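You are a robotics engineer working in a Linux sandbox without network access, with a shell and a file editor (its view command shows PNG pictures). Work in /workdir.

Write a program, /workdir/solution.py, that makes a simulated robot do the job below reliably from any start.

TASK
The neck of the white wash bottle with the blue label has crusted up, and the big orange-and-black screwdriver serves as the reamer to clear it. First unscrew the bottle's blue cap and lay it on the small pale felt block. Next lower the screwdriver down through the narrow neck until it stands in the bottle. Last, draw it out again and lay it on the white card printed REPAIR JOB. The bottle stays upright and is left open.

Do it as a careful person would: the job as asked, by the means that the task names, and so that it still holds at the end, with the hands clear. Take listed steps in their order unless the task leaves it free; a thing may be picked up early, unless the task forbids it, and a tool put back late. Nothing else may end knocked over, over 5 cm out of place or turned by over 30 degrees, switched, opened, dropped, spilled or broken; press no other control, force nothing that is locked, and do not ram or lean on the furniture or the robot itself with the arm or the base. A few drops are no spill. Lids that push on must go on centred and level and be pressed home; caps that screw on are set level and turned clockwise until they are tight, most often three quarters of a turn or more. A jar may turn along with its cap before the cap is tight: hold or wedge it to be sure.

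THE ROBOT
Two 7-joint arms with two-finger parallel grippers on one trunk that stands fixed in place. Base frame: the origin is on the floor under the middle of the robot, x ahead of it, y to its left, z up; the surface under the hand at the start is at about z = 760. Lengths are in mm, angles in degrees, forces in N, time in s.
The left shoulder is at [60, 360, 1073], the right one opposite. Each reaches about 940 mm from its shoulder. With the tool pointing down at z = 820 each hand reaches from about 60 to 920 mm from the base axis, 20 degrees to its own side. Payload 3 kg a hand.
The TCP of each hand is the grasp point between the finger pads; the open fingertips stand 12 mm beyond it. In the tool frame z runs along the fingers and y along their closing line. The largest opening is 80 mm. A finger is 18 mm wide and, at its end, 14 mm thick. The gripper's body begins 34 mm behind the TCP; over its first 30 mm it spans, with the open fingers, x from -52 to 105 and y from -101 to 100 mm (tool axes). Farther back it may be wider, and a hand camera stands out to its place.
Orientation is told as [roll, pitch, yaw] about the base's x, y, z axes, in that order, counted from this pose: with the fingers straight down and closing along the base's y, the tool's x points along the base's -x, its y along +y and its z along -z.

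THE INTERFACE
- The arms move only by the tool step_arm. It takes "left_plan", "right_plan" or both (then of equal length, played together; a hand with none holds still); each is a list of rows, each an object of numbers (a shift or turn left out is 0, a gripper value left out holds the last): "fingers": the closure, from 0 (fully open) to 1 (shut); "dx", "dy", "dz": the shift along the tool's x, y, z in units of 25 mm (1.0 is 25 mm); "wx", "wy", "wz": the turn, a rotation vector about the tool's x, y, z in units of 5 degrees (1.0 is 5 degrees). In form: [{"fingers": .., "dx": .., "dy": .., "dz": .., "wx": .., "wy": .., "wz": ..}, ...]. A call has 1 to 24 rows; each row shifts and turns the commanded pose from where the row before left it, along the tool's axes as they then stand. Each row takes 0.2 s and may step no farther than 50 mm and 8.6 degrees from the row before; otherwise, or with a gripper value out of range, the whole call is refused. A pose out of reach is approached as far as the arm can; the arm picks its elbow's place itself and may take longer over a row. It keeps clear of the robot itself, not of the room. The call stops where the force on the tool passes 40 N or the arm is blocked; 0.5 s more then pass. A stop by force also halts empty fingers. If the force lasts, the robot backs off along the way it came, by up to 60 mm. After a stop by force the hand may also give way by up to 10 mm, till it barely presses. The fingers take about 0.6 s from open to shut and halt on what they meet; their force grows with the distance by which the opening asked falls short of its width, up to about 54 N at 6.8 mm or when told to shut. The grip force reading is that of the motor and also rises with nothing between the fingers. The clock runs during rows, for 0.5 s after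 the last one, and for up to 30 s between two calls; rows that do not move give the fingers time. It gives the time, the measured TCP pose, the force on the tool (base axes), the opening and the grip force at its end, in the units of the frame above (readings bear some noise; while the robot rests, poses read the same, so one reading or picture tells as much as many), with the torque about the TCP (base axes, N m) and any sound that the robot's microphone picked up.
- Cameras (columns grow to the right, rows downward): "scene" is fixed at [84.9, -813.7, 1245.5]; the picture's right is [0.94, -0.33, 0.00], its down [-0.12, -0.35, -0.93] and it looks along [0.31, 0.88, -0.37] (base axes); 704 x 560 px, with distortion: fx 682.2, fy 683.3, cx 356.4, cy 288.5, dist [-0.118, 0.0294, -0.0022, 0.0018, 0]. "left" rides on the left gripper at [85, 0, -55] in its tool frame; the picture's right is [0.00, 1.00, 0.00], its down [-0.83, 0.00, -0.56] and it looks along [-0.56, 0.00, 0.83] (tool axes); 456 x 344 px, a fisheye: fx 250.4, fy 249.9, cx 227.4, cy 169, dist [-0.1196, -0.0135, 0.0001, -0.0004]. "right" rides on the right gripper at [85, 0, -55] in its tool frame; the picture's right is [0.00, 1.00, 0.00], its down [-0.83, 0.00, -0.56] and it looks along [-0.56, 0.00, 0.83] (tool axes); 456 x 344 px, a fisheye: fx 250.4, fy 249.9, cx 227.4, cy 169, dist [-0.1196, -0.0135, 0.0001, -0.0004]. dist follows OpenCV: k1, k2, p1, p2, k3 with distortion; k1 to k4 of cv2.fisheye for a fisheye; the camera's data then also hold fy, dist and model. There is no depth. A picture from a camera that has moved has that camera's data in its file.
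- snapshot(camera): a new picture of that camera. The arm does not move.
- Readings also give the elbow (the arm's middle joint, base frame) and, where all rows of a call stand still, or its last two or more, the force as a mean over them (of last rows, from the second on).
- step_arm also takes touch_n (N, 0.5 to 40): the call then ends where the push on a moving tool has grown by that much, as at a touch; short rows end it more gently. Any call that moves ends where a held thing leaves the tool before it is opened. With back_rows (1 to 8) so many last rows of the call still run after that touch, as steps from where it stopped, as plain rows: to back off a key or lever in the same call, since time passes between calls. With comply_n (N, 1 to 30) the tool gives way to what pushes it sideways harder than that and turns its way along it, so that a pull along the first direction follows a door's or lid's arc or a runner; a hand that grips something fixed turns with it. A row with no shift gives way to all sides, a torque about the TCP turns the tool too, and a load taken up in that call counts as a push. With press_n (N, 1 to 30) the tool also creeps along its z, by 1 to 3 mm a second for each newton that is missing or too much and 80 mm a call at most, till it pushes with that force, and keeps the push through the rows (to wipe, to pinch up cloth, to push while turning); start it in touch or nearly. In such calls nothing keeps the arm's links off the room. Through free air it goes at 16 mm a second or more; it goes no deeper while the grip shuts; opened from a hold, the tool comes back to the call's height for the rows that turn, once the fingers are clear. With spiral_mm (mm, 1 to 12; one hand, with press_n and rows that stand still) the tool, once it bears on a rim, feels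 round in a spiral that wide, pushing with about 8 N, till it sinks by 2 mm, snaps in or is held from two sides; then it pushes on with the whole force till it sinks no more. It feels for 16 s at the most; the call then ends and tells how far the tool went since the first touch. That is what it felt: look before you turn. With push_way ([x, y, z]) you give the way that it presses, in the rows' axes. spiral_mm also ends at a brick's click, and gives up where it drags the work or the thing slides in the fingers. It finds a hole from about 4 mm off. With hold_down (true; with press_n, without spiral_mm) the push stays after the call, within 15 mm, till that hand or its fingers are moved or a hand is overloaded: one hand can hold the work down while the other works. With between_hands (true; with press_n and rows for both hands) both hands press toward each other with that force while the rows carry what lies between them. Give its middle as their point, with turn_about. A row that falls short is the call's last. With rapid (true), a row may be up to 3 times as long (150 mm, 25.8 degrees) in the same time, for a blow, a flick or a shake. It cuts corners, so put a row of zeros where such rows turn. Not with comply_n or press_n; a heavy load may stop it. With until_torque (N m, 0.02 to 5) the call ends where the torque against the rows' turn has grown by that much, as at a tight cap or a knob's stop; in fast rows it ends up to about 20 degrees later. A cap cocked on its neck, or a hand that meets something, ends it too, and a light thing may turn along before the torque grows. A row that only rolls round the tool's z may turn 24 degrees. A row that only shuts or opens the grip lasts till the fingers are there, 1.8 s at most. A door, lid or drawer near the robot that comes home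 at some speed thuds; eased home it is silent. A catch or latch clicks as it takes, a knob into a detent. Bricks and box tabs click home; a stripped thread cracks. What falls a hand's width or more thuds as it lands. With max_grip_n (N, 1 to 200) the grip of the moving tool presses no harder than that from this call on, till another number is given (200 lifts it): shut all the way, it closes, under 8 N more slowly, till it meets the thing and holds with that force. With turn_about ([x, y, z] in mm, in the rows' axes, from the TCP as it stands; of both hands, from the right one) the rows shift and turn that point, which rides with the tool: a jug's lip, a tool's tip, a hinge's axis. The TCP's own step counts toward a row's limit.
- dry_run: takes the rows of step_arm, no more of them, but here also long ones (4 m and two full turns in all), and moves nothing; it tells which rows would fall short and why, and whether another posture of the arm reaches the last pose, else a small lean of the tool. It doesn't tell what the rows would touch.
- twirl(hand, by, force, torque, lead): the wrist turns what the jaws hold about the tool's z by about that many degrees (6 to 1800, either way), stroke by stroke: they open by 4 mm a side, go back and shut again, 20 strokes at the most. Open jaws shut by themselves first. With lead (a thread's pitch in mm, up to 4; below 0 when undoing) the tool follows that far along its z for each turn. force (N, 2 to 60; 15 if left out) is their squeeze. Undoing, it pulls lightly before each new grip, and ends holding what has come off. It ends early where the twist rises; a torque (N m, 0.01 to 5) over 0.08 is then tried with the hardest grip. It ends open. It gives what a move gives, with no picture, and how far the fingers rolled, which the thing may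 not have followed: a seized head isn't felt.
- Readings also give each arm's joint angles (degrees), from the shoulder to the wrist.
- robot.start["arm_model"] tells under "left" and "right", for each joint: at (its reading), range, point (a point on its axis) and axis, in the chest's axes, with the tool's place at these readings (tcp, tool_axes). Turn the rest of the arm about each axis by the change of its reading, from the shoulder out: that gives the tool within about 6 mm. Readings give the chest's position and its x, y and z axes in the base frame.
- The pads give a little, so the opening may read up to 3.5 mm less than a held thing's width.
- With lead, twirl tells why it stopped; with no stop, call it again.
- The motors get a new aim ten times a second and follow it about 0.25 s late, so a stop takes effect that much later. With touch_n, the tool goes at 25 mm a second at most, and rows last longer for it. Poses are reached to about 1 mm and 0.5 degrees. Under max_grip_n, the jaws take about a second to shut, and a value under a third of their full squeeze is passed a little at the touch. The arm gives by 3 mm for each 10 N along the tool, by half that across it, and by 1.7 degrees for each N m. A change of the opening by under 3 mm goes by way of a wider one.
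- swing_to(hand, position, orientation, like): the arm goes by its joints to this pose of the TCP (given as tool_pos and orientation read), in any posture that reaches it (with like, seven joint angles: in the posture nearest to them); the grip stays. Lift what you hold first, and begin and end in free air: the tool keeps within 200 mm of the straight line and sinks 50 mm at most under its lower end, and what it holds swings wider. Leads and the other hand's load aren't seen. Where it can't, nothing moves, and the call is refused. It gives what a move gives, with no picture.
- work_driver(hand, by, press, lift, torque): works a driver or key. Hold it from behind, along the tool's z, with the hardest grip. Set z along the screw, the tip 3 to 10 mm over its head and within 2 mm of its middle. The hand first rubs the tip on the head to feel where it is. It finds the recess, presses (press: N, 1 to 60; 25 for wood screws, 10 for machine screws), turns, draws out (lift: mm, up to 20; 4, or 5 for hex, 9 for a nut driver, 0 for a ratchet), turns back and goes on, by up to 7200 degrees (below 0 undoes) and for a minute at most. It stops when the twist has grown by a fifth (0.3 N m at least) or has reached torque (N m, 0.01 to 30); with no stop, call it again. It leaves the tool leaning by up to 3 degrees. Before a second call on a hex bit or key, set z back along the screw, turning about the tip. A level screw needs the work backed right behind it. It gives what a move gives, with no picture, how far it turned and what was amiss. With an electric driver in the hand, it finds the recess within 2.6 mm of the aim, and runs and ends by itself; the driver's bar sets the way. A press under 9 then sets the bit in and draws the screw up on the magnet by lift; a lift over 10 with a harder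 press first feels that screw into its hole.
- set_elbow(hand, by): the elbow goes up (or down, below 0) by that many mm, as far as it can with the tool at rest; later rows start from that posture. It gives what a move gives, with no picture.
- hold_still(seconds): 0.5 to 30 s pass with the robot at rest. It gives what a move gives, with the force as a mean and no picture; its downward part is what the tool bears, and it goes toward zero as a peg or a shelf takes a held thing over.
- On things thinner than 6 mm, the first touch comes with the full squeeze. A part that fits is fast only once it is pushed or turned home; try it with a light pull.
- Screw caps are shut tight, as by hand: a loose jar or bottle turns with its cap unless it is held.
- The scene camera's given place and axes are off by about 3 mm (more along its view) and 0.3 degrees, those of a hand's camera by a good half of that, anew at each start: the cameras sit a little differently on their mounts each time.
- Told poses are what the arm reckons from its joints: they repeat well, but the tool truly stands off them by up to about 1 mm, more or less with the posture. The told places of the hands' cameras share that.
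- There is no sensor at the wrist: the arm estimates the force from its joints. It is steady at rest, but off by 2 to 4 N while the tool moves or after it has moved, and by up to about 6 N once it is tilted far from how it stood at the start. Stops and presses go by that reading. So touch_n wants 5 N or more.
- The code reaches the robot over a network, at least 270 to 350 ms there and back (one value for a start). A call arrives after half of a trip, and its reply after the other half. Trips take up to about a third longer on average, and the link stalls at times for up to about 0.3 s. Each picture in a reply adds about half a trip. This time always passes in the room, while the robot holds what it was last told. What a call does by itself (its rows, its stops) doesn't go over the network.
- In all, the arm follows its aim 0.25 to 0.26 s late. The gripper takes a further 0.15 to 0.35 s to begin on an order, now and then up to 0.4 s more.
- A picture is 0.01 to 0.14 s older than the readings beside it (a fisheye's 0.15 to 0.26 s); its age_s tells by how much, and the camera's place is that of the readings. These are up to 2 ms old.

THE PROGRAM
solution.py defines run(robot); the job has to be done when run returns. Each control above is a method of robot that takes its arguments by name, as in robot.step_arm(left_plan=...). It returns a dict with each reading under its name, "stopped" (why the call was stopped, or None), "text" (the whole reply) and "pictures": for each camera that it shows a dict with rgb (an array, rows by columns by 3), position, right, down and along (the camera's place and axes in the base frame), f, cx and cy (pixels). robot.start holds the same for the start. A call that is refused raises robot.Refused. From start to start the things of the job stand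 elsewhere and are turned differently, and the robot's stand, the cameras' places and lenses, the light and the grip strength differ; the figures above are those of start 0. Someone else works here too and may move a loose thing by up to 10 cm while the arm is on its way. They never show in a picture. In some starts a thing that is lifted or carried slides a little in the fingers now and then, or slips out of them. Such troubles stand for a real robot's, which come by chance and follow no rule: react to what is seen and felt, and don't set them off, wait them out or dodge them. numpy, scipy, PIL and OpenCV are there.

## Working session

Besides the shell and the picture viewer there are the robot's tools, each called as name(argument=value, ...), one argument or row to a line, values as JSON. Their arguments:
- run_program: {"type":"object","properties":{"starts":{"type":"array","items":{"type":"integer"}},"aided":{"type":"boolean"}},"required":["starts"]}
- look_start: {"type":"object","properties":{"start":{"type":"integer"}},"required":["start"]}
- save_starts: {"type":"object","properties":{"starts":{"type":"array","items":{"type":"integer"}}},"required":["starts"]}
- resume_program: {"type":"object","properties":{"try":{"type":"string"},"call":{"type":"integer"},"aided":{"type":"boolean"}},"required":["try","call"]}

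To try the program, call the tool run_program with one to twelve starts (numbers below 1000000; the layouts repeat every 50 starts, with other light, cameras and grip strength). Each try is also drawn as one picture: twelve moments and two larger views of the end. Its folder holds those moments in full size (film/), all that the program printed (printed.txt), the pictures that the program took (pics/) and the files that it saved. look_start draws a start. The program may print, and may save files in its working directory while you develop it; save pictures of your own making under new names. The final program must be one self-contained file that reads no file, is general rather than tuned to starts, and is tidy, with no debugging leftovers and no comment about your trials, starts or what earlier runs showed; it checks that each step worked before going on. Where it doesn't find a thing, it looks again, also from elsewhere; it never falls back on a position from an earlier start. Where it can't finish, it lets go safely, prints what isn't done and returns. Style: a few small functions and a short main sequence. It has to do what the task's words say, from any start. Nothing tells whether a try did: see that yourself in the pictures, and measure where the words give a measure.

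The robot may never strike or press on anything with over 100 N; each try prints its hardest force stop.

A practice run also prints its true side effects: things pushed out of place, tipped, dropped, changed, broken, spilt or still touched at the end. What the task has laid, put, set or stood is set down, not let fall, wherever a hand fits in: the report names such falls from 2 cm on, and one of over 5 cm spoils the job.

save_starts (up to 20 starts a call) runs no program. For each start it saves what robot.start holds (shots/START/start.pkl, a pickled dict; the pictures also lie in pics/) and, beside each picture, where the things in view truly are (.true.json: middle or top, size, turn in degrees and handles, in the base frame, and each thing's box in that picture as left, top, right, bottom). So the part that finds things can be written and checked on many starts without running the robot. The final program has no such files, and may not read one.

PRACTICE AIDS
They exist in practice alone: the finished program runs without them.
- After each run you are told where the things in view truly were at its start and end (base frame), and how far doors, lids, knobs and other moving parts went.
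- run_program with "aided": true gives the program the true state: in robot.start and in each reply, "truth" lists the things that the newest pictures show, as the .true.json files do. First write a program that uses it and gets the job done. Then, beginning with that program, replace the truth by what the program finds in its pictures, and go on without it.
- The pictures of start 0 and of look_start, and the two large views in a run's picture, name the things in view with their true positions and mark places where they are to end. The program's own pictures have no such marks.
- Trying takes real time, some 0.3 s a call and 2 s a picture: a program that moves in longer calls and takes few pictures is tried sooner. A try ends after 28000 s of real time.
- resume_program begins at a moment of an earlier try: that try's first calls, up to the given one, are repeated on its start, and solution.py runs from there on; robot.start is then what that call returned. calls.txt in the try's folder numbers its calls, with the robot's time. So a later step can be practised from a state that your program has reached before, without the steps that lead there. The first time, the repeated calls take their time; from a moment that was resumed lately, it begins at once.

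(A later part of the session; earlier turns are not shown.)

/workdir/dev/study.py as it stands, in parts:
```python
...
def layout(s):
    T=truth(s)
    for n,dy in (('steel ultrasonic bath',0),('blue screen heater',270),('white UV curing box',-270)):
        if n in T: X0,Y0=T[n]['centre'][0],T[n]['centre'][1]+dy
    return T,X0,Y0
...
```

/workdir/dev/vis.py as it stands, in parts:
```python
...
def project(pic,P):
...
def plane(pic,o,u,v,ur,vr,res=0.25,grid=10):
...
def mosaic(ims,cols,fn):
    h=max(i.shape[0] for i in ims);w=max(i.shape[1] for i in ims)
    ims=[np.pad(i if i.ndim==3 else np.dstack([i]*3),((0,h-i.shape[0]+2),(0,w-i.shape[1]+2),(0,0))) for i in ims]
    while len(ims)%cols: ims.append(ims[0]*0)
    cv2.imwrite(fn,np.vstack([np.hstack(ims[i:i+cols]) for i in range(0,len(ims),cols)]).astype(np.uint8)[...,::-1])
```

View /workdir/dev/m.png

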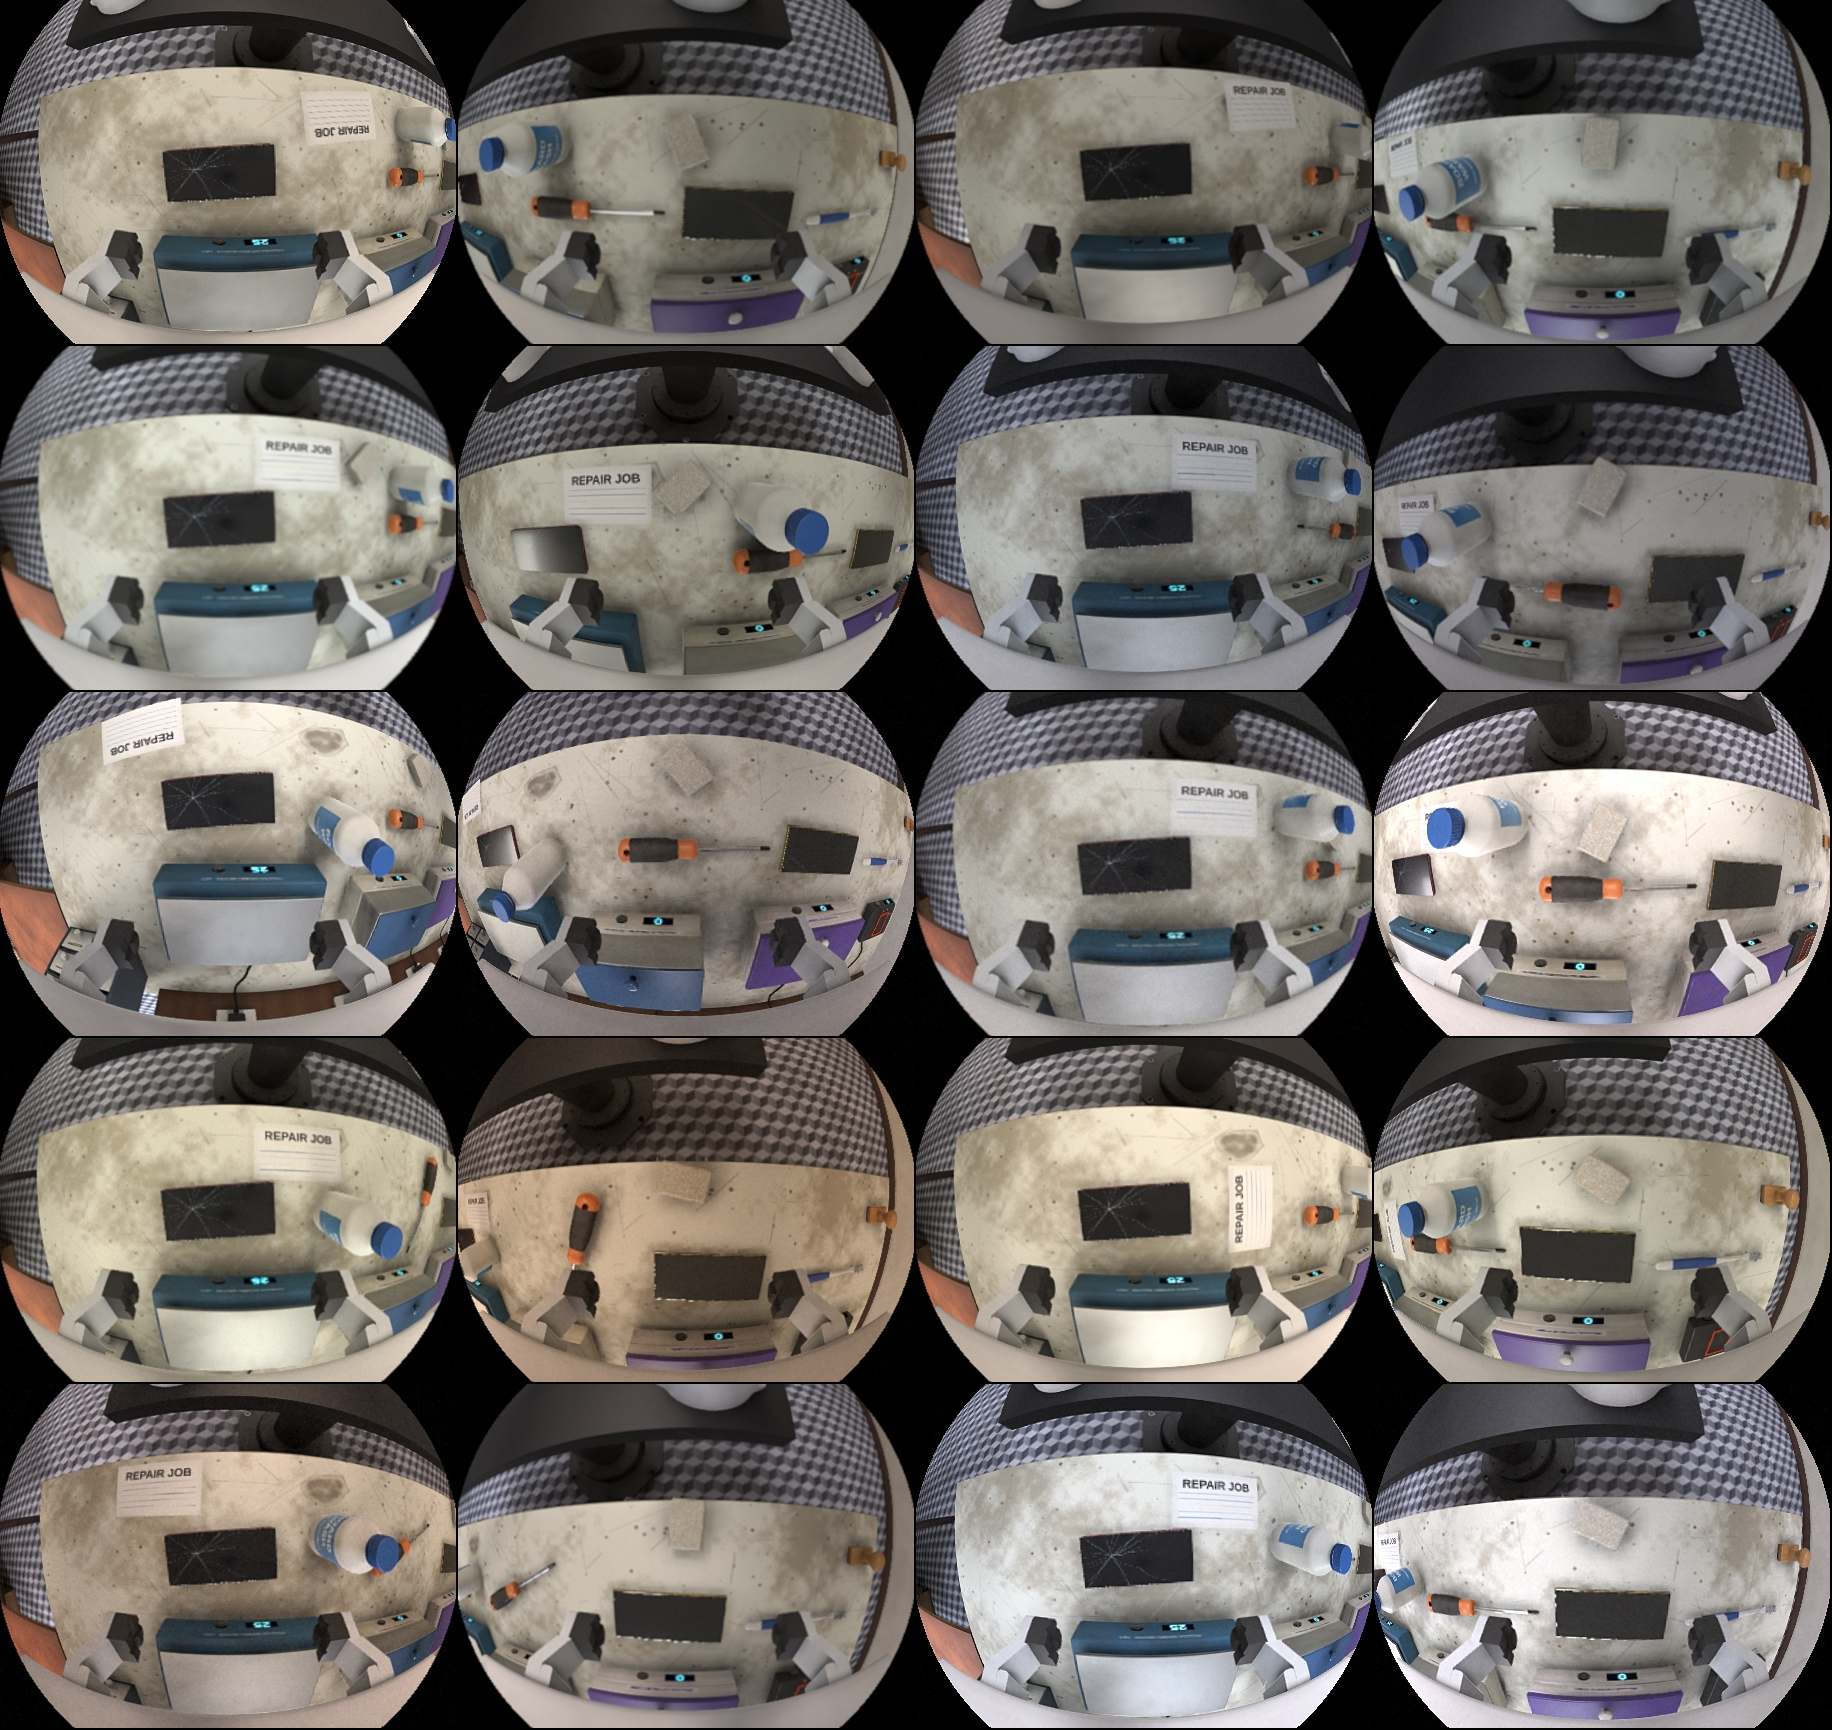

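```bash
cd /workdir; cat > dev/v3.py <<'E'
import sys,pickle; sys.path.insert(0,'dev')
from vis import *
from study import layout
ims=[]
for s in (0,1,3,7,8,10):
    S=pickle.load(open(f'runs/008_start{s}/shots.pkl','rb'))
    T,X0,Y0=layout(s)
    pic=S[4]['pic']
    im=plane(pic,[X0,Y0,770],[0,1,0],[1,0,0],(-250,400),(-330,-60),res=1.1,grid=0).astype(np.float32)
    L=np.log(cv2.GaussianBlur(im,(0,0),1.5)+5)
    g=L[...,1]-(L[...,0]+L[...,2])/2; y=L[...,0]-L[...,2]
    g-=np.median(g); y-=np.median(y)
    ims+=[im,np.clip(128-g*2500,0,255),np.clip(128+y*800,0,255)]
mosaic(ims,3,'dev/m.png')
E
python dev/v3.py
```

```text
(no output)
```

View /workdir/dev/m.png

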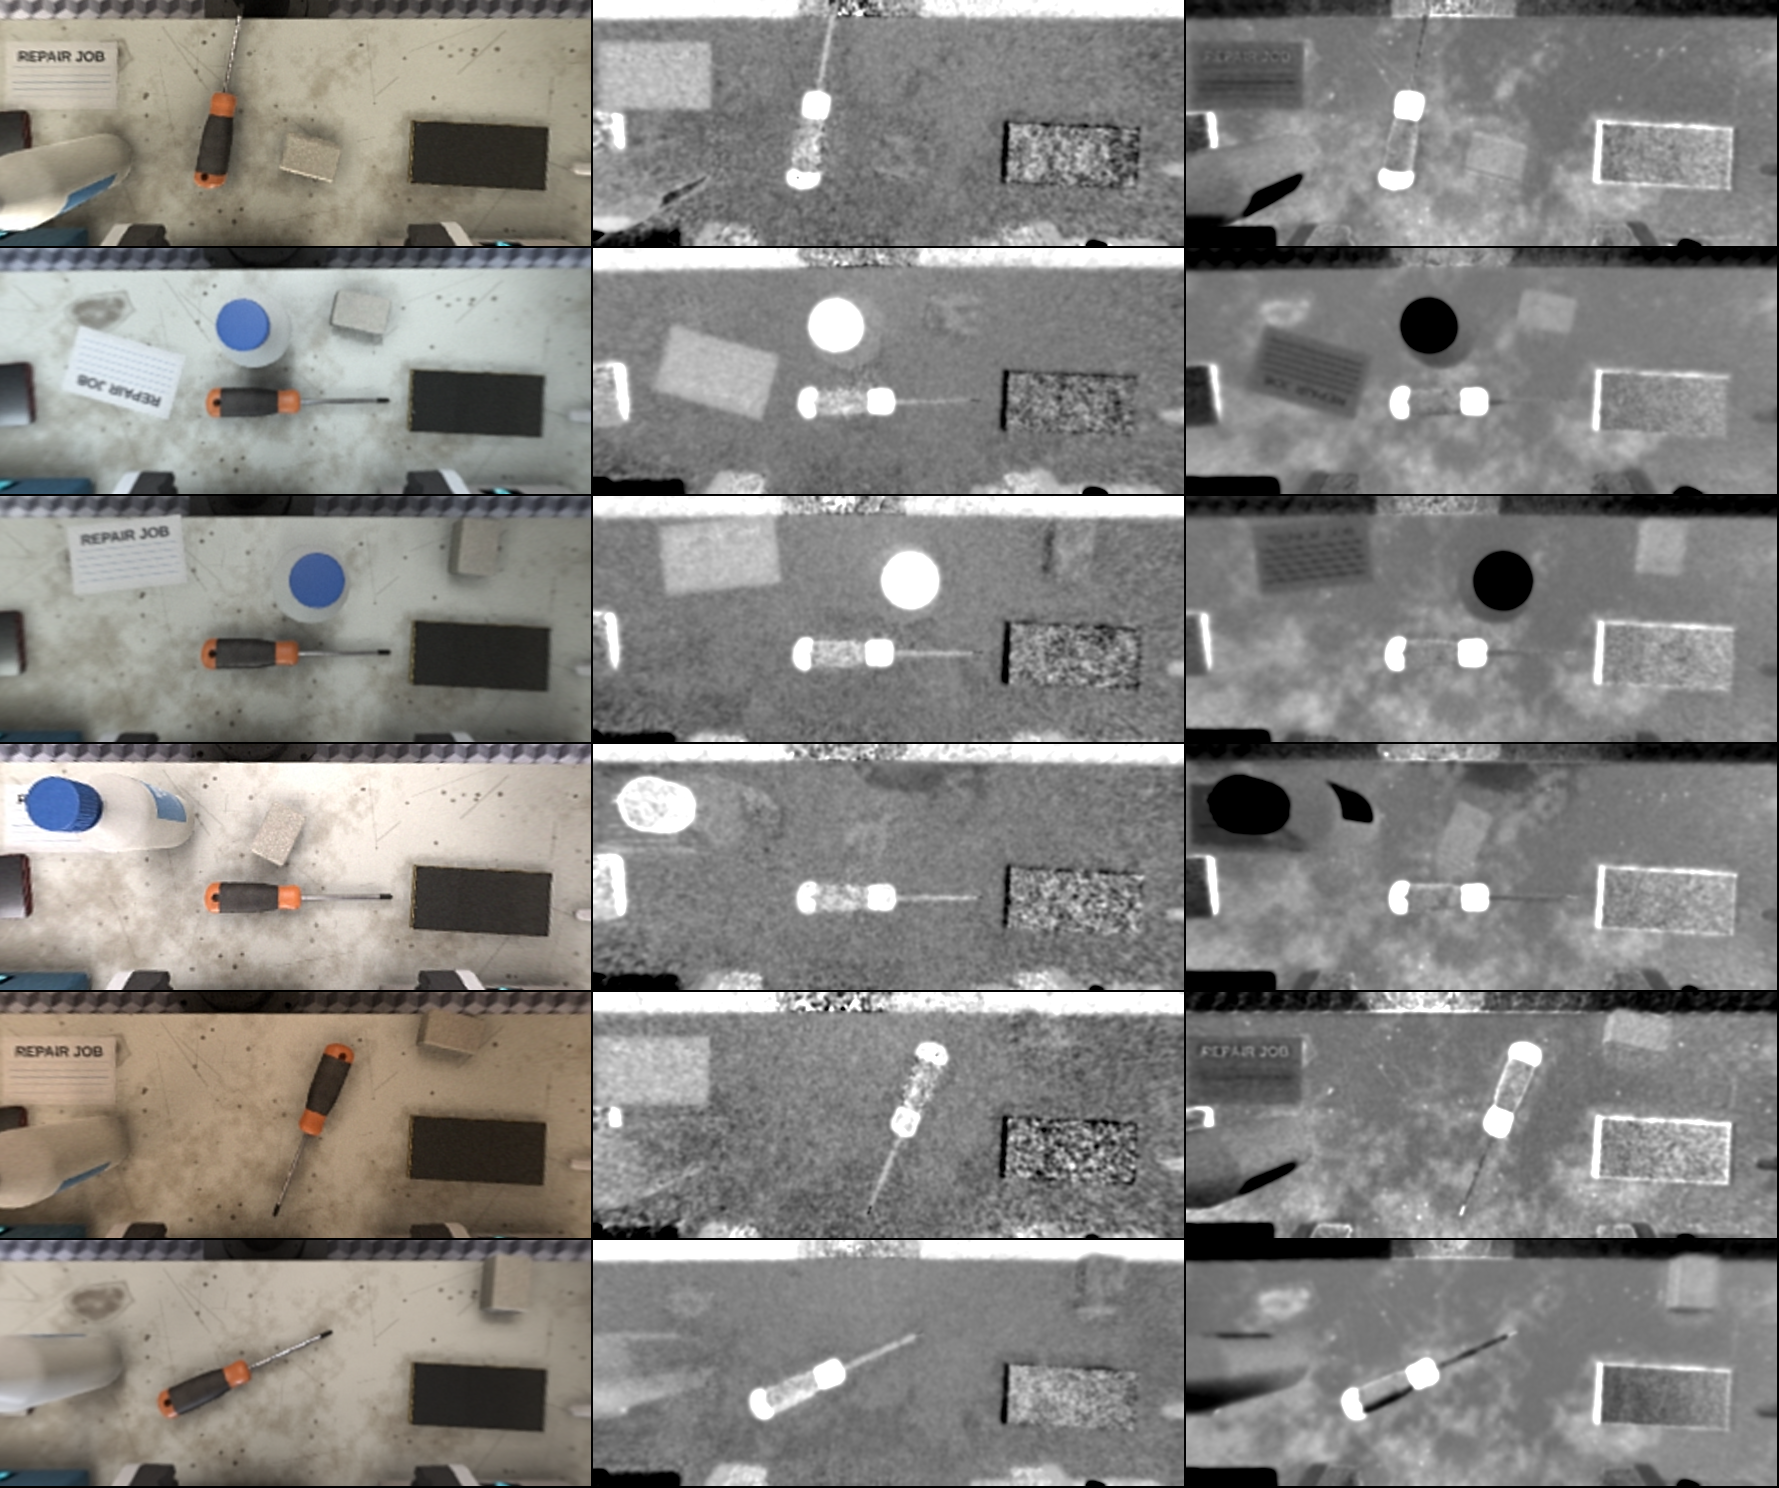

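```bash
cd /workdir; cat > dev/v4.py <<'E'
import sys,pickle; sys.path.insert(0,'dev')
from vis import *
from study import layout
np.set_printoptions(precision=2,suppress=True,linewidth=200)
def at(pic,L,P):
    m=project(pic,P).astype(np.float32).reshape(1,-1,2); v=cv2.remap(L,m[...,0],m[...,1],cv2.INTER_LINEAR)[0]; return np.median(v,0)
f=lambda v:np.array([v[0]-v[2],(v[0]+v[2])/2-v[1],v[1]])
for s in range(12):
    S=pickle.load(open(f'runs/008_start{s}/shots.pkl','rb'))
    T,X0,Y0=layout(s)
    o=''
    for i,n,z,h in ((6,'felt polishing block',785,(30,20)),(5,'index card',762,(63,38))):
        pic=S[i]['pic'];L=np.log(pic['rgb'].astype(np.float32)+6);t=T[n];a=np.radians(t['yaw']);u=np.array([np.cos(a),np.sin(a),0]);v=np.array([-u[1],u[0],0]);c=np.r_[t['centre'][:2],z]
        ring=lambda d:np.array([c+u*(h[0]+d)*x+v*(h[1]+d)*y for k in np.linspace(-.8,.8,9) for x,y in((k,1),(k,-1),(1,k),(-1,k))])
        o+=f'{n[:5]} {f(at(pic,L,ring(-4))-at(pic,L,ring(4)))} '
    pic=S[4]['pic'];L=np.log(pic['rgb'].astype(np.float32)+6);c=L[60:230,90:370].reshape(-1,3);ref=np.median(c[c[:,1]>np.median(c[:,1])],0);L-=ref
    g=lambda v:np.array([v[2]-v[0],v[2]-v[1],v[1]])
    b=T['board wash bottle']['centre'];d=T['cross screwdriver'];a=np.radians(d['yaw']);u=np.array([np.cos(a),np.sin(a),0])
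    o+=f"cap {g(at(pic,L,[[b[0],b[1],921]]))} nose {g(at(pic,L,[d['centre']+u*-10]))} grip {g(at(pic,L,[d['centre']+u*-50]))}"
    pic=S[0]['pic'];L=np.log(pic['rgb'].astype(np.float32)+6);c=L[60:230,90:370].reshape(-1,3);ref=np.median(c[c[:,1]>np.median(c[:,1])],0);L-=ref
    o+=f" lid {g(at(pic,L,[[X0,Y0+40,886]]))} purple {g(at(pic,L,[[X0,Y0+230,841]]))}"
    print(s,o)
ims=[]
S=pickle.load(open(f'runs/008_start0/shots.pkl','rb'));T,X0,Y0=layout(0)
ims.append(plane(S[0]['pic'],[X0,Y0+270,841],[0,1,0],[1,0,0],(-130,130),(-90,90),res=.5,grid=10))
ims.append(plane(S[1]['pic'],[X0,Y0,886],[0,1,0],[1,0,0],(-130,130),(-90,90),res=.5,grid=10))
t=T['index card'];a=np.radians(t['yaw']);u=np.array([np.cos(a),np.sin(a),0]);v=np.array([-u[1],u[0],0])
ims.append(plane(S[3]['pic'],np.r_[t['centre'][:2],762],u,v,(-78,78),(-54,54),res=.3,grid=10))
for r,idx in (('006_start13',None),('007_start13',None)):
    S=pickle.load(open(f'runs/{r}/shots.pkl','rb')); print(r,[(i,x['cam'],x['tag']) for i,x in enumerate(S)])
mosaic(ims,3,'dev/m.png')
E
python dev/v4.py
```

```text
0 felt  [0.04 0.   0.12] index [-0.03  0.02  0.12] cap [ 0.68  0.43 -0.42] nose [-0.9  -0.39 -0.43] grip [-0.02  0.01 -1.11] lid [ 0.68  0.38 -0.46] purple [ 0.42  0.53 -0.58]
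1 felt  [0.03 0.   0.01] index [-0.03  0.02  0.13] cap [ 0.71  0.44 -0.51] nose [-0.82 -0.35 -0.52] grip [-0.01  0.04 -1.19] lid [ 0.44  0.27 -0.93] purple [ 0.4   0.49 -0.67]
2 felt  [0.03 0.01 0.05] index [-0.03  0.02  0.09] cap [ 0.73  0.46 -0.53] nose [-0.78 -0.32 -0.37] grip [-0.03  0.01 -1.15] lid [ 0.58  0.33 -0.45] purple [ 0.45  0.61 -0.87]
3 felt  [ 0.05 -0.01  0.06] index [-0.03  0.01  0.12] cap [ 0.82  0.5  -0.63] nose [-0.81 -0.32 -0.55] grip [-0.01  0.01 -1.06] lid [ 0.64  0.36 -0.44] purple [ 0.4   0.54 -0.69]
4 felt  [0.05 0.   0.01] index [-0.03  0.02  0.11] cap [ 0.88  0.51 -0.63] nose [-0.75 -0.3  -0.35] grip [-0.03  0.01 -1.17] lid [ 0.64  0.34 -0.49] purple [ 0.41  0.56 -0.88]
5 felt  [0.03 0.   0.15] index [-0.03  0.02  0.1 ] cap [ 0.99  0.56 -0.67] nose [-0.86 -0.36 -0.45] grip [ 0.02  0.05 -1.05] lid [ 0.5   0.3  -0.31] purple [ 0.42  0.58 -0.74]
6 felt  [0.03 0.   0.06] index [-0.07  0.01  0.3 ] cap [ 0.69  0.42 -0.22] nose [-0.9  -0.39 -0.38] grip [-0.05  0.04 -1.05] lid [ 0.51  0.29 -0.36] purple [ 0.44  0.61 -0.71]
7 felt  [0.03 0.   0.09] index [-0.02  0.02  0.09] cap [ 0.98  0.53 -0.65] nose [-0.86 -0.38 -0.44] grip [ 0.    0.04 -1.05] lid [ 0.65  0.36 -0.52] purple [ 0.42  0.58 -0.87]
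8 felt  [0.05 0.01 0.07] index [-0.03  0.02  0.12] cap [ 0.73  0.45 -0.48] nose [-1.08 -0.51 -0.6 ] grip [-0.03  0.01 -1.13] lid [ 0.35  0.22 -0.18] purple [ 0.42  0.58 -0.89]
9 felt  [ 0.02 -0.01  0.03] index [-0.06  0.02  0.18] cap [ 0.94  0.53 -0.66] nose [-0.87 -0.39 -0.45] grip [-0.02  0.03 -1.12] lid [ 0.6   0.32 -0.43] purple [ 0.38  0.5  -0.7 ]
10 felt  [0.03 0.   0.12] index [-0.07  0.02  0.22] cap [ 1.    0.54 -0.68] nose [-0.85 -0.35 -0.48] grip [-0.04  0.01 -1.15] lid [ 0.68  0.37 -0.51] purple [ 0.38  0.5  -0.66]
11 felt  [0.05 0.01 0.07] index [-0.03  0.01  0.11] cap [ 0.85  0.5  -0.58] nose [-0.74 -0.31 -0.37] grip [-0.    0.01 -1.02] lid [ 0.71  0.37 -0.43] purple [ 0.46  0.61 -0.78]
006_start13 [(0, 'left', 'lifted'), (1, 'right', 'lifted'), (2, 'left', 'overblock'), (3, 'left', 'overblock2'), (4, 'scene', 'capdown'), (5, 'scene', 'capreleased'), (6, 'left', 'cap'), (7, 'left', 'pregrasp'), (8, 'left', 'pregrasp2'), (9, 'left', 'grasped'), (10, 'scene', 'grasped'), (11, 'left', 'up'), (12, 'scene', 'up'), (13, 'scene', 'over'), (14, 'left', 'over'), (15, 'right', 'over'), (16, 'scene', 'in'), (17, 'right', 'in'), (18, 'scene', 'down'), (19, 'left', 'down'), (20, 'right', 'down'), (21, 'scene', 'open'), (22, 'left', 'open'), (23, 'scene', 'open2'), (24, 'left', 'open2')]
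007_start13 [(0, 'right', 'over'), (1, 'left', 'over'), (2, 'right', 'in'), (3, 'right', 'down'), (4, 'left', 'down'), (5, 'right', 'open'), (6, 'left', 'open'), (7, 'right', 'open2'), (8, 'left', 'open2'), (9, 'right', 'open3'), (10, 'right', 'away'), (11, 'left', 'away'), (12, 'scene', '')]
```

View /workdir/dev/m.png

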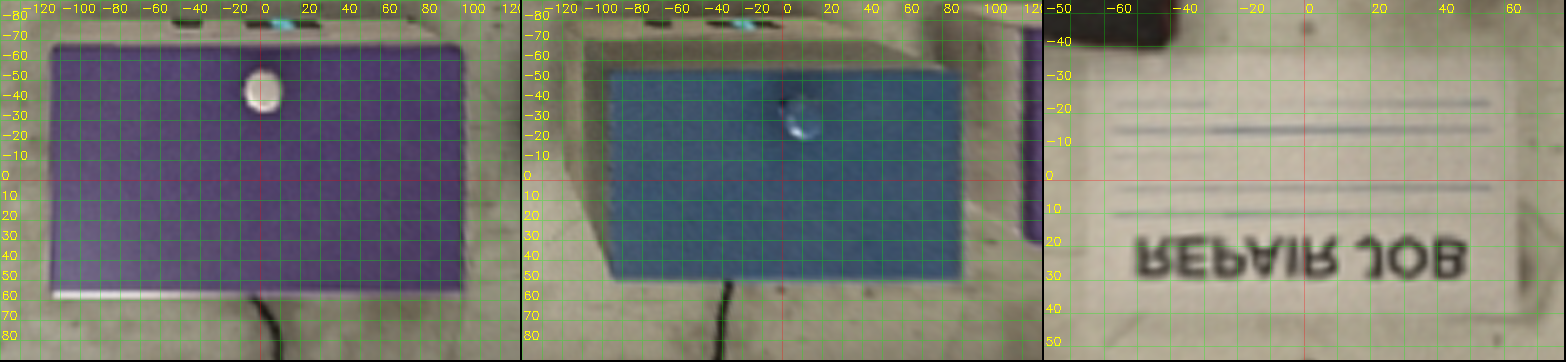

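```bash
mkdir -p /workdir/src; cd /workdir; cat > src/a_geometry.py <<'E'
"""Unscrew the wash bottle's cap, ream the neck with the screwdriver and lay both aside.

Lengths are in mm, angles in degrees and forces in N. A pose is a 4 x 4 matrix in the base
frame; most functions also take stacks of poses. Round things have their axis along their z.
"""
from collections import namedtuple
from itertools import product

import cv2
import numpy as np
from scipy.spatial.transform import Rotation

BENCH = 760.0
UP = np.array([0.0, 0.0, 1.0])
RNG = np.random.default_rng(0)


# ---------------------------------------------------------------- poses

def pose(position=(0, 0, 0), rotation=np.eye(3)):
    out = np.zeros(np.broadcast_shapes(np.shape(position)[:-1], np.shape(rotation)[:-2]) + (4, 4))
    out[..., :3, :3], out[..., :3, 3], out[..., 3, 3] = rotation, position, 1
    return out


def shift(x=0, y=0, z=0):
    return pose(np.stack(np.broadcast_arrays(x, y, z), -1))


def turn(x=0, y=0, z=0):
    vector = np.radians(np.stack(np.broadcast_arrays(x, y, z), -1))
    return pose(rotation=Rotation.from_rotvec(vector).as_matrix())


def place(poses):
    return poses[..., :3, 3]


def axis(poses):
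    return poses[..., :3, 2]


def carry(poses, points):
    return points @ poses[..., :3, :3].swapaxes(-1, -2) + poses[..., None, :3, 3]


def length(vectors):
    return np.linalg.norm(vectors, axis=-1)


def rotation_vector(poses):
    return Rotation.from_matrix(poses[..., :3, :3]).as_rotvec(degrees=True)


def combinations(*choices):
    return np.array(list(product(*choices)), float).T


inverse = np.linalg.inv
DOWN = turn(y=180)
E
cat > src/b_vision.py <<'E'


# ---------------------------------------------------------------- what things look like

BLUE, ORANGE, DARK, PURPLE, FELT, PAPER, PRINT = range(7)

# A look is a set of marks: pairs of points between which a colour feature must drop.
Look = namedtuple("Look", "marks rest round yaws least")


def edge(feature, points, outward, gaps=(1.5, 4)):
    points, outward = np.broadcast_arrays(np.array(points, float), np.array(outward, float))
    return np.vstack([np.c_[points - g * outward, points + g * outward, [feature] * len(points)]
                      for g in gaps])


def line(feature, points, across):
    points = np.array(points, float)
    return np.vstack([np.c_[points, points + side * np.array(across), [feature] * len(points)]
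                      for side in (-1, 1)])


def rectangle(feature, x, y, z, gaps, middle=(0, 0)):
    sides = [(np.c_[[s * x] * 6, np.linspace(-y, y, 8)[1:-1]], (s, 0, 0)) for s in (-1, 1)]
    sides += [(np.c_[np.linspace(-x, x, 8)[1:-1], [s * y] * 6], (0, s, 0)) for s in (-1, 1)]
    return np.vstack([edge(feature, np.c_[p + middle, [z] * 6], n, gaps) for p, n in sides])


def arc(start, end, count):
    angles = np.radians(np.linspace(start, end, count))
    return np.c_[np.cos(angles), np.sin(angles), 0 * angles]


def cap_marks(top, foot):
    far, near = arc(90, 270, 11), arc(-80, 80, 9)
    return np.vstack([edge(BLUE, 16 * far + top * UP, far), edge(BLUE, 16 * near + foot * UP, near)])


def collar_marks():
    near = arc(-90, 90, 13)
    band = 15 * near + 141.5 * UP
    return np.vstack([np.c_[band, band + step, [BLUE] * len(band)]
                      for step in (3 * near - 5 * UP, 5 * UP - 4 * near)])


def driver_marks():
    sides = [(ORANGE, -93, 14.5), (ORANGE, -17, 12.5), (ORANGE, -10, 12.5), (ORANGE, -3, 12),
             (DARK, -80, 16), (DARK, -65, 16), (DARK, -50, 16), (DARK, -32, 13.5)]
    marks = [edge(f, [(0, s * r, z)], (0, s, 0)) for f, z, r in sides for s in (-1, 1)]
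    marks += [edge(ORANGE, 12.5 * arc(-45, 45, 5) - 22 * UP, -UP),
              edge(ORANGE, 15.5 * arc(-45, 45, 4) - 88 * UP, UP),
              line(DARK, [(0, 0, z) for z in (30, 50, 70, 92, 98)], (0, 7, 0))]
    return np.vstack(marks)


LOOKS = {
    "bath": Look(np.vstack([rectangle(BLUE, 52, 88, 126, (3, 8)),
                            rectangle(PURPLE, 62, 103, 81, (3, 8), (0, 270))]),
                 pose(), False, [0], 0.4),
    "shut bottle": Look(cap_marks(161, 140), pose(), True, [0], 0.5),
    "open bottle": Look(collar_marks(), pose(), True, range(0, 360, 45), 0.3),
    "cap": Look(cap_marks(16, 0), pose(), True, [0], 0.5),
    "block": Look(rectangle(FELT, 30, 20, 25, (2, 4)), pose(), False, range(0, 180, 10), 0.4),
    "card": Look(np.vstack([rectangle(PAPER, 63.5, 38, 2, (2, 5)),
                            line(PRINT, [(x, 24, 2) for x in range(-45, 46, 6)], (0, 10, 0))]),
                 pose(), False, range(0, 360, 5), 0.4),
    "driver": Look(driver_marks(), shift(z=13) @ turn(y=93), True, range(0, 360, 6), 0.4),
}


# ---------------------------------------------------------------- finding things in pictures

class View:
    """A hand camera's picture as colour features, each measured against the bench's colour."""

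    def __init__(self, picture):
        self.picture, self.eye = picture, np.array(picture["position"], float)
        self.axes = np.array([picture[name] for name in ("right", "down", "along")]).T
        logs = np.log(cv2.GaussianBlur(picture["rgb"].astype(np.float32), (0, 0), 0.8) + 6)
        middle = logs[60:230, 90:370].reshape(-1, 3)
        logs -= np.median(middle[middle[:, 1] >= np.median(middle[:, 1])], 0)
        red, green, blue = cv2.split(logs)
        warm, pink = red - blue, (red + blue) / 2 - green
        vivid = [np.minimum(-warm / 0.6, (blue - green) / 0.35), (warm - 0.15) / 0.55,
                 -logs.max(2) / 0.8, (pink - 0.05) / 0.2]
        pale = np.where((abs(warm) < 0.25) & (abs(pink) < 0.08) & (green > -0.9), 1, np.nan)
        faint = [(warm + 0.25 * green) / 0.05, (pink - 0.5 * warm + 0.1 * green) / 0.04, -green / 0.3]
        self.features = np.vstack([np.clip(f, 0, 1) for f in vivid]
                                  + [f * pale for f in faint]).astype(np.float32)

    def pixels(self, points):
        picture = self.picture
        local = ((points - self.eye) @ self.axes).astype(np.float32)
        off_axis = np.hypot(local[..., 0], local[..., 1]) + 1e-6
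        angle = np.arctan2(off_axis, local[..., 2])
        scale = angle * np.polyval([*picture["dist"][::-1], 1], angle ** 2) / off_axis
        u = local[..., 0] * scale * picture["f"] + picture["cx"]
        v = local[..., 1] * scale * picture["fy"] + picture["cy"]
        inside = (angle < 1.0) & (v > 0) & (v < 0.88 * len(picture["rgb"]))
        return np.where(inside, u, -9), v

    def read(self, points, feature):
        """The features at a 2-D array of points; NaN where the picture has nothing to tell."""
        u, v = self.pixels(points)
        v = v + feature * len(self.picture["rgb"])
        return cv2.remap(self.features, np.float32(u), np.float32(v), cv2.INTER_LINEAR,
                         borderValue=np.nan)


def facing(poses, eye):
    """Round things' poses, spun about their axes till their x points toward the eye."""
    local = np.einsum("...ij,...i->...j", poses[..., :3, :3], eye - place(poses))
    return poses @ turn(z=np.degrees(np.arctan2(local[..., 1], local[..., 0])))


def contrast(inner, outer):
    return np.nan_to_num(np.clip(inner - outer, -0.5, 1))


def agreement(look, poses, views):
    """How well each pose explains the two views that show the thing best, from 0 to 1."""
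    scores = []
    for view in views:
        seen = facing(poses, view.eye) if look.round else poses
        ends = [view.read(carry(seen, look.marks[:, k:k + 3]), look.marks[:, 6]) for k in (0, 3)]
        scores.append(contrast(*ends).mean(1))
    return np.sort(scores, 0)[-2:].mean(0)


def refine(look, guess, views, spread=(4, 4, 0, 0, 0, 4), axes=np.eye(3)):
    """Best pose near the guess and its score; spread: shifts and turns, in the given axes."""
    frame, mean, spread = pose(place(guess), axes), np.zeros(6), np.array(spread, float)

    def moved(steps):
        return frame @ pose(steps[:, :3]) @ turn(*steps[:, 3:].T) @ inverse(frame) @ guess

    for count in (1000, 400) + (200,) * 5:
        steps = mean + spread * RNG.standard_normal((count, 6))
        best = steps[np.argsort(-agreement(look, moved(steps), views))[:20]]
        mean, spread = best.mean(0), 1.4 * best.std(0)
    found = moved(mean[None])
    return found[0], agreement(look, found, views)[0]


def sweep(look, view, low, high, cell=3):
    """Likely poses of a thing at rest, from sliding its marks over a top view of a region."""
    rest = shift(z=low[2]) @ look.rest
    rest = facing(rest, 1e6 * UP) if look.round else rest
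    ends = carry(rest, look.marks[:, :6].reshape(-1, 3))
    pad = int(length(ends[:, :2]).max() / cell) + 2
    xs, ys = (np.arange(low[k] - pad * cell, high[k] + pad * cell, cell) for k in (0, 1))
    grid = np.stack(np.broadcast_arrays(xs[:, None], ys, ends[:, 2].mean()), -1)
    maps = {feature: view.read(grid, feature) for feature in set(look.marks[:, 6])}
    rows, columns = len(xs) - 2 * pad, len(ys) - 2 * pad
    scores = np.zeros((len(look.yaws), rows, columns), np.float32)
    for score, yaw in zip(scores, look.yaws):
        cells = np.rint(carry(turn(z=yaw), ends)[:, :2] / cell).astype(int) + pad
        for pair, feature in zip(cells.reshape(-1, 2, 2), look.marks[:, 6]):
            score += contrast(*(maps[feature][i:i + rows, j:j + columns] for i, j in pair))
    best = scores.max(0)
    peaks = np.argwhere(best == cv2.dilate(best, np.ones((9, 9))))
    peaks = peaks[np.argsort(-best[tuple(peaks.T)])[:3]]
    return [shift(xs[i + pad], ys[j + pad]) @ turn(z=look.yaws[scores[:, i, j].argmax()]) @ rest
            for i, j in peaks]
E
cat > dev/pt.py <<'E'
import sys,pickle,time; sys.path.insert(0,'dev')
from study import layout
import vis
exec(open('src/a_geometry.py').read()+open('src/b_vision.py').read())
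np.set_printoptions(precision=1,suppress=True,linewidth=200)
NAMES={'shut bottle':'board wash bottle','block':'felt polishing block','card':'index card','driver':'cross screwdriver'}
def err(name,P,t):
    d=place(P)[:2]-t['centre'][:2]; v=axis(P) if name=='driver' else P[:3,0]
    m=360 if name=='driver' else 180
    a=(np.degrees(np.arctan2(v[1],v[0]))-t['yaw']+m/2)%m-m/2
    return np.r_[d,0 if 'bottle' in name else a]
if __name__=='__main__':
  for s in range(12):
    S=pickle.load(open(f'runs/008_start{s}/shots.pkl','rb'));T,X0,Y0=layout(s)
    V=[View(x['pic']) for x in S]; o=f'{s:2d}'; t0=time.time()
    for name in sys.argv[1:]:
        L=LOOKS[name]
        if name=='bath':
            R=[refine(L,g,V[:2],(4,4,0,0,0,0)) for v in V[:2] for g in sweep(L,v,(400,-200,BENCH),(1000,400))]
            t=dict(centre=[X0,Y0],yaw=0)
        else:
            R=[refine(L,g,V[2:6]) for v in V[2:6] for g in sweep(L,v,(X0-313,Y0-520,BENCH),(X0-60,Y0+500))]
            t=T[NAMES[name]]
        R.sort(key=lambda r:-r[1]); E=[err(name,r[0],t) for r in R]
        good=[i for i,e in enumerate(E) if length(e[:2])<12];bad=[i for i,e in enumerate(E) if length(e[:2])>=12]
        o+=f' | {name} '+(f'{R[good[0]][1]:.2f} {E[good[0]]}' if good else 'MISS')+(f' false {R[bad[0]][1]:.2f}' if bad else '')
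    print(o,round(time.time()-t0,1),flush=True)
E
python dev/pt.py bath "shut bottle" driver & python dev/pt.py block card > /tmp/o2; wait; cat /tmp/o2
```

```text
 0 | bath 0.72 [-4.3 -0.5  0. ] false 0.19 | shut bottle 0.55 [-0.3 -0.5  0. ] false 0.17 | driver 0.44 [ 0.5  2.4 -1.6] false 0.35 2.3
 1 | bath 0.60 [-7.4 -1.7  0. ] false 0.18 | shut bottle 0.72 [-0.8 -0.3  0. ] false 0.20 | driver 0.47 [-2.5 -1.6 -0. ] false 0.32 2.3
 2 | bath 0.69 [-3.5 -3.1  0. ] false 0.55 | shut bottle 0.83 [-0.7 -0.6  0. ] false 0.19 | driver 0.47 [-0.8 -1.2 -0.6] false 0.36 2.4
 3 | bath 0.61 [-3.6 -3.   0. ] false 0.47 | shut bottle 0.72 [ 0.4 -2.1  0. ] false 0.21 | driver 0.53 [ 0.9 -5.4  0.2] false 0.37 2.3
 4 | bath 0.67 [-3.7 -3.   0. ] false 0.40 | shut bottle 0.79 [1.1 0.7 0. ] false 0.21 | driver 0.46 [ 0.5 -3.   0.1] false 0.32 2.4
 5 | bath 0.67 [-3.4 -2.4  0. ] false 0.40 | shut bottle 0.79 [-0.2 -1.5  0. ] false 0.20 | driver 0.48 [-2.4 -2.4 -0. ] false 0.39 2.6
 6 | bath 0.24 [-5.6 -5.3  0. ] false 0.30 | shut bottle 0.74 [-1.9 -0.8  0. ] false 0.21 | driver 0.56 [-3.  -0.4 -0.4] false 0.42 2.6
 7 | bath 0.65 [-5.9 -0.6  0. ] false 0.43 | shut bottle 0.86 [-3.2  1.   0. ] false 0.21 | driver 0.53 [-2.7 -2.  -0.7] false 0.38 2.7
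 8 | bath 0.61 [-5.3 -4.5  0. ] | shut bottle 0.74 [-0.4 -1.2  0. ] false 0.17 | driver 0.53 [-4.1 -0.6 -0.4] false 0.39 2.6
 9 | bath 0.62 [-5.8 -1.5  0. ] false 0.44 | shut bottle 0.80 [-1.9  0.3  0. ] false 0.22 | driver 0.55 [-2.8 -3.4  0.3] false 0.38 2.3
10 | bath 0.70 [-4.6 -1.1  0. ] false 0.18 | shut bottle 0.86 [-0.6  0.1  0. ] false 0.21 | driver 0.50 [-0.3 -1.6 -0.5] false 0.37 2.2
11 | bath 0.75 [-3.8 -0.9  0. ] | shut bottle 0.86 [-0.2  1.   0. ] false 0.19 | driver 0.59 [-0.9 -3.6 -0. ] false 0.38 2.2
 0 | block 0.88 [-4.4 -0.4  1.8] false 0.53 | card 0.86 [-2.3  1.9 -0.3] false 0.48 3.1
 1 | block 0.67 [0.3 1.3 1.5] false 0.45 | card 0.91 [-3.4 -0.6 -0.7] false 0.54 3.2
 2 | block 0.81 [-0.1 -1.2 -1. ] false 0.50 | card 0.89 [-1.9 -1.8 -1.4] false 0.49 3.1
 3 | block 0.91 [ 0.5 -1.4  0.7] false 0.44 | card 0.86 [-2.9 -0.1  0.5] false 0.47 3.3
 4 | block 0.76 [-0.6 -0.5 -1.6] false 0.51 | card 0.85 [-1.   0.9 -0.1] false 0.50 3.6
 5 | block 0.83 [ 0.  -1.2 -1.4] false 0.45 | card 0.84 [-0.2  0.1 -1.1] false 0.49 3.6
 6 | block 0.66 [-4.7 -1.4 -1.9] false 0.58 | card 0.77 [-2.3 -0.9  0.2] false 0.48 3.4
 7 | block 0.85 [-2.9  2.1 -1.8] false 0.45 | card 0.85 [-3.7  0.5  0.2] false 0.51 3.0
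 8 | block 0.80 [ 0.2 -2.8  5. ] false 0.50 | card 0.89 [-2.2 -2.   0.4] false 0.48 3.0
 9 | block 0.82 [-3.2 -1.2  0.1] false 0.49 | card 0.95 [-2.9 -0.8  0.1] false 0.55 3.1
10 | block 0.70 [-3.1 -5.5  1.5] false 0.48 | card 0.95 [-0.2  0.5 -0.1] false 0.53 3.3
11 | block 0.87 [-1.2 -0.6  0.7] false 0.50 | card 0.83 [-0.9  0.9 -0.2] false 0.50 3.3
```

```bash
cd /workdir; sed -i 's/+ picture\["cx"\]$/+ picture["cx"] - 0.5/; s/+ picture\["cy"\]$/+ picture["cy"] - 0.5/' src/b_vision.py; cat > dev/v5.py <<'E'
import sys; sys.path.insert(0,'dev')
from pt import *
def draw(view,look,P,zoom=4,half=60):
    seen=facing(P,view.eye) if look.round else P
    W=carry(seen,look.marks[:,:6].reshape(-1,3)); u,v=view.pixels(W); c=np.array([np.median(u),np.median(v)])
    M=np.array([[zoom,0,zoom*(half-c[0])],[0,zoom,zoom*(half-c[1])]])
    im=cv2.warpAffine(view.picture['rgb'],M,(2*half*zoom,2*half*zoom),flags=cv2.INTER_CUBIC)
    q=(np.c_[u,v,1+0*u]@M.T).reshape(-1,2,2)
    ct=contrast(*[view.read(carry(seen[None],look.marks[:,k:k+3]),look.marks[:,6]) for k in (0,3)])[0]
    for (a,b),k in zip(q,ct): cv2.line(im,tuple(np.rint(a).astype(int)),tuple(np.rint(b).astype(int)),(int(255*(1-max(k,0))),int(255*max(k,0)),0),1)
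    cv2.putText(im,f'{ct.mean():.2f}',(3,15),0,.5,(255,255,0))
    return im
if __name__=='__main__':
  ims=[]
  for s in (0,1,4,7):
    S=pickle.load(open(f'runs/008_start{s}/shots.pkl','rb'));T,X0,Y0=layout(s);v=View(S[4]['pic']);L=LOOKS['driver']
    P,sc=max([refine(L,g,[v]) for g in sweep(L,v,(X0-313,Y0-520,BENCH),(X0-60,Y0+500))],key=lambda r:r[1]);ims.append(draw(v,L,P,3,75))
  for s in (0,4,6,8):
    S=pickle.load(open(f'runs/008_start{s}/shots.pkl','rb'));T,X0,Y0=layout(s);V=[View(x['pic']) for x in S[2:6]];L=LOOKS['block']
    R=sorted([refine(L,g,V) for v in V for g in sweep(L,v,(X0-313,Y0-520,BENCH),(X0-60,Y0+500))],key=lambda r:-r[1])
    P=[r[0] for r in R if length(err('block',r[0],T[NAMES['block']])[:2])>12][0]
    ims.append(draw(max(V,key=lambda v:agreement(L,P[None],[v])[0]),L,P,3,75))
  vis.mosaic(ims,4,'dev/m.png')
E
python dev/v5.py
```

```text
(no output)
```

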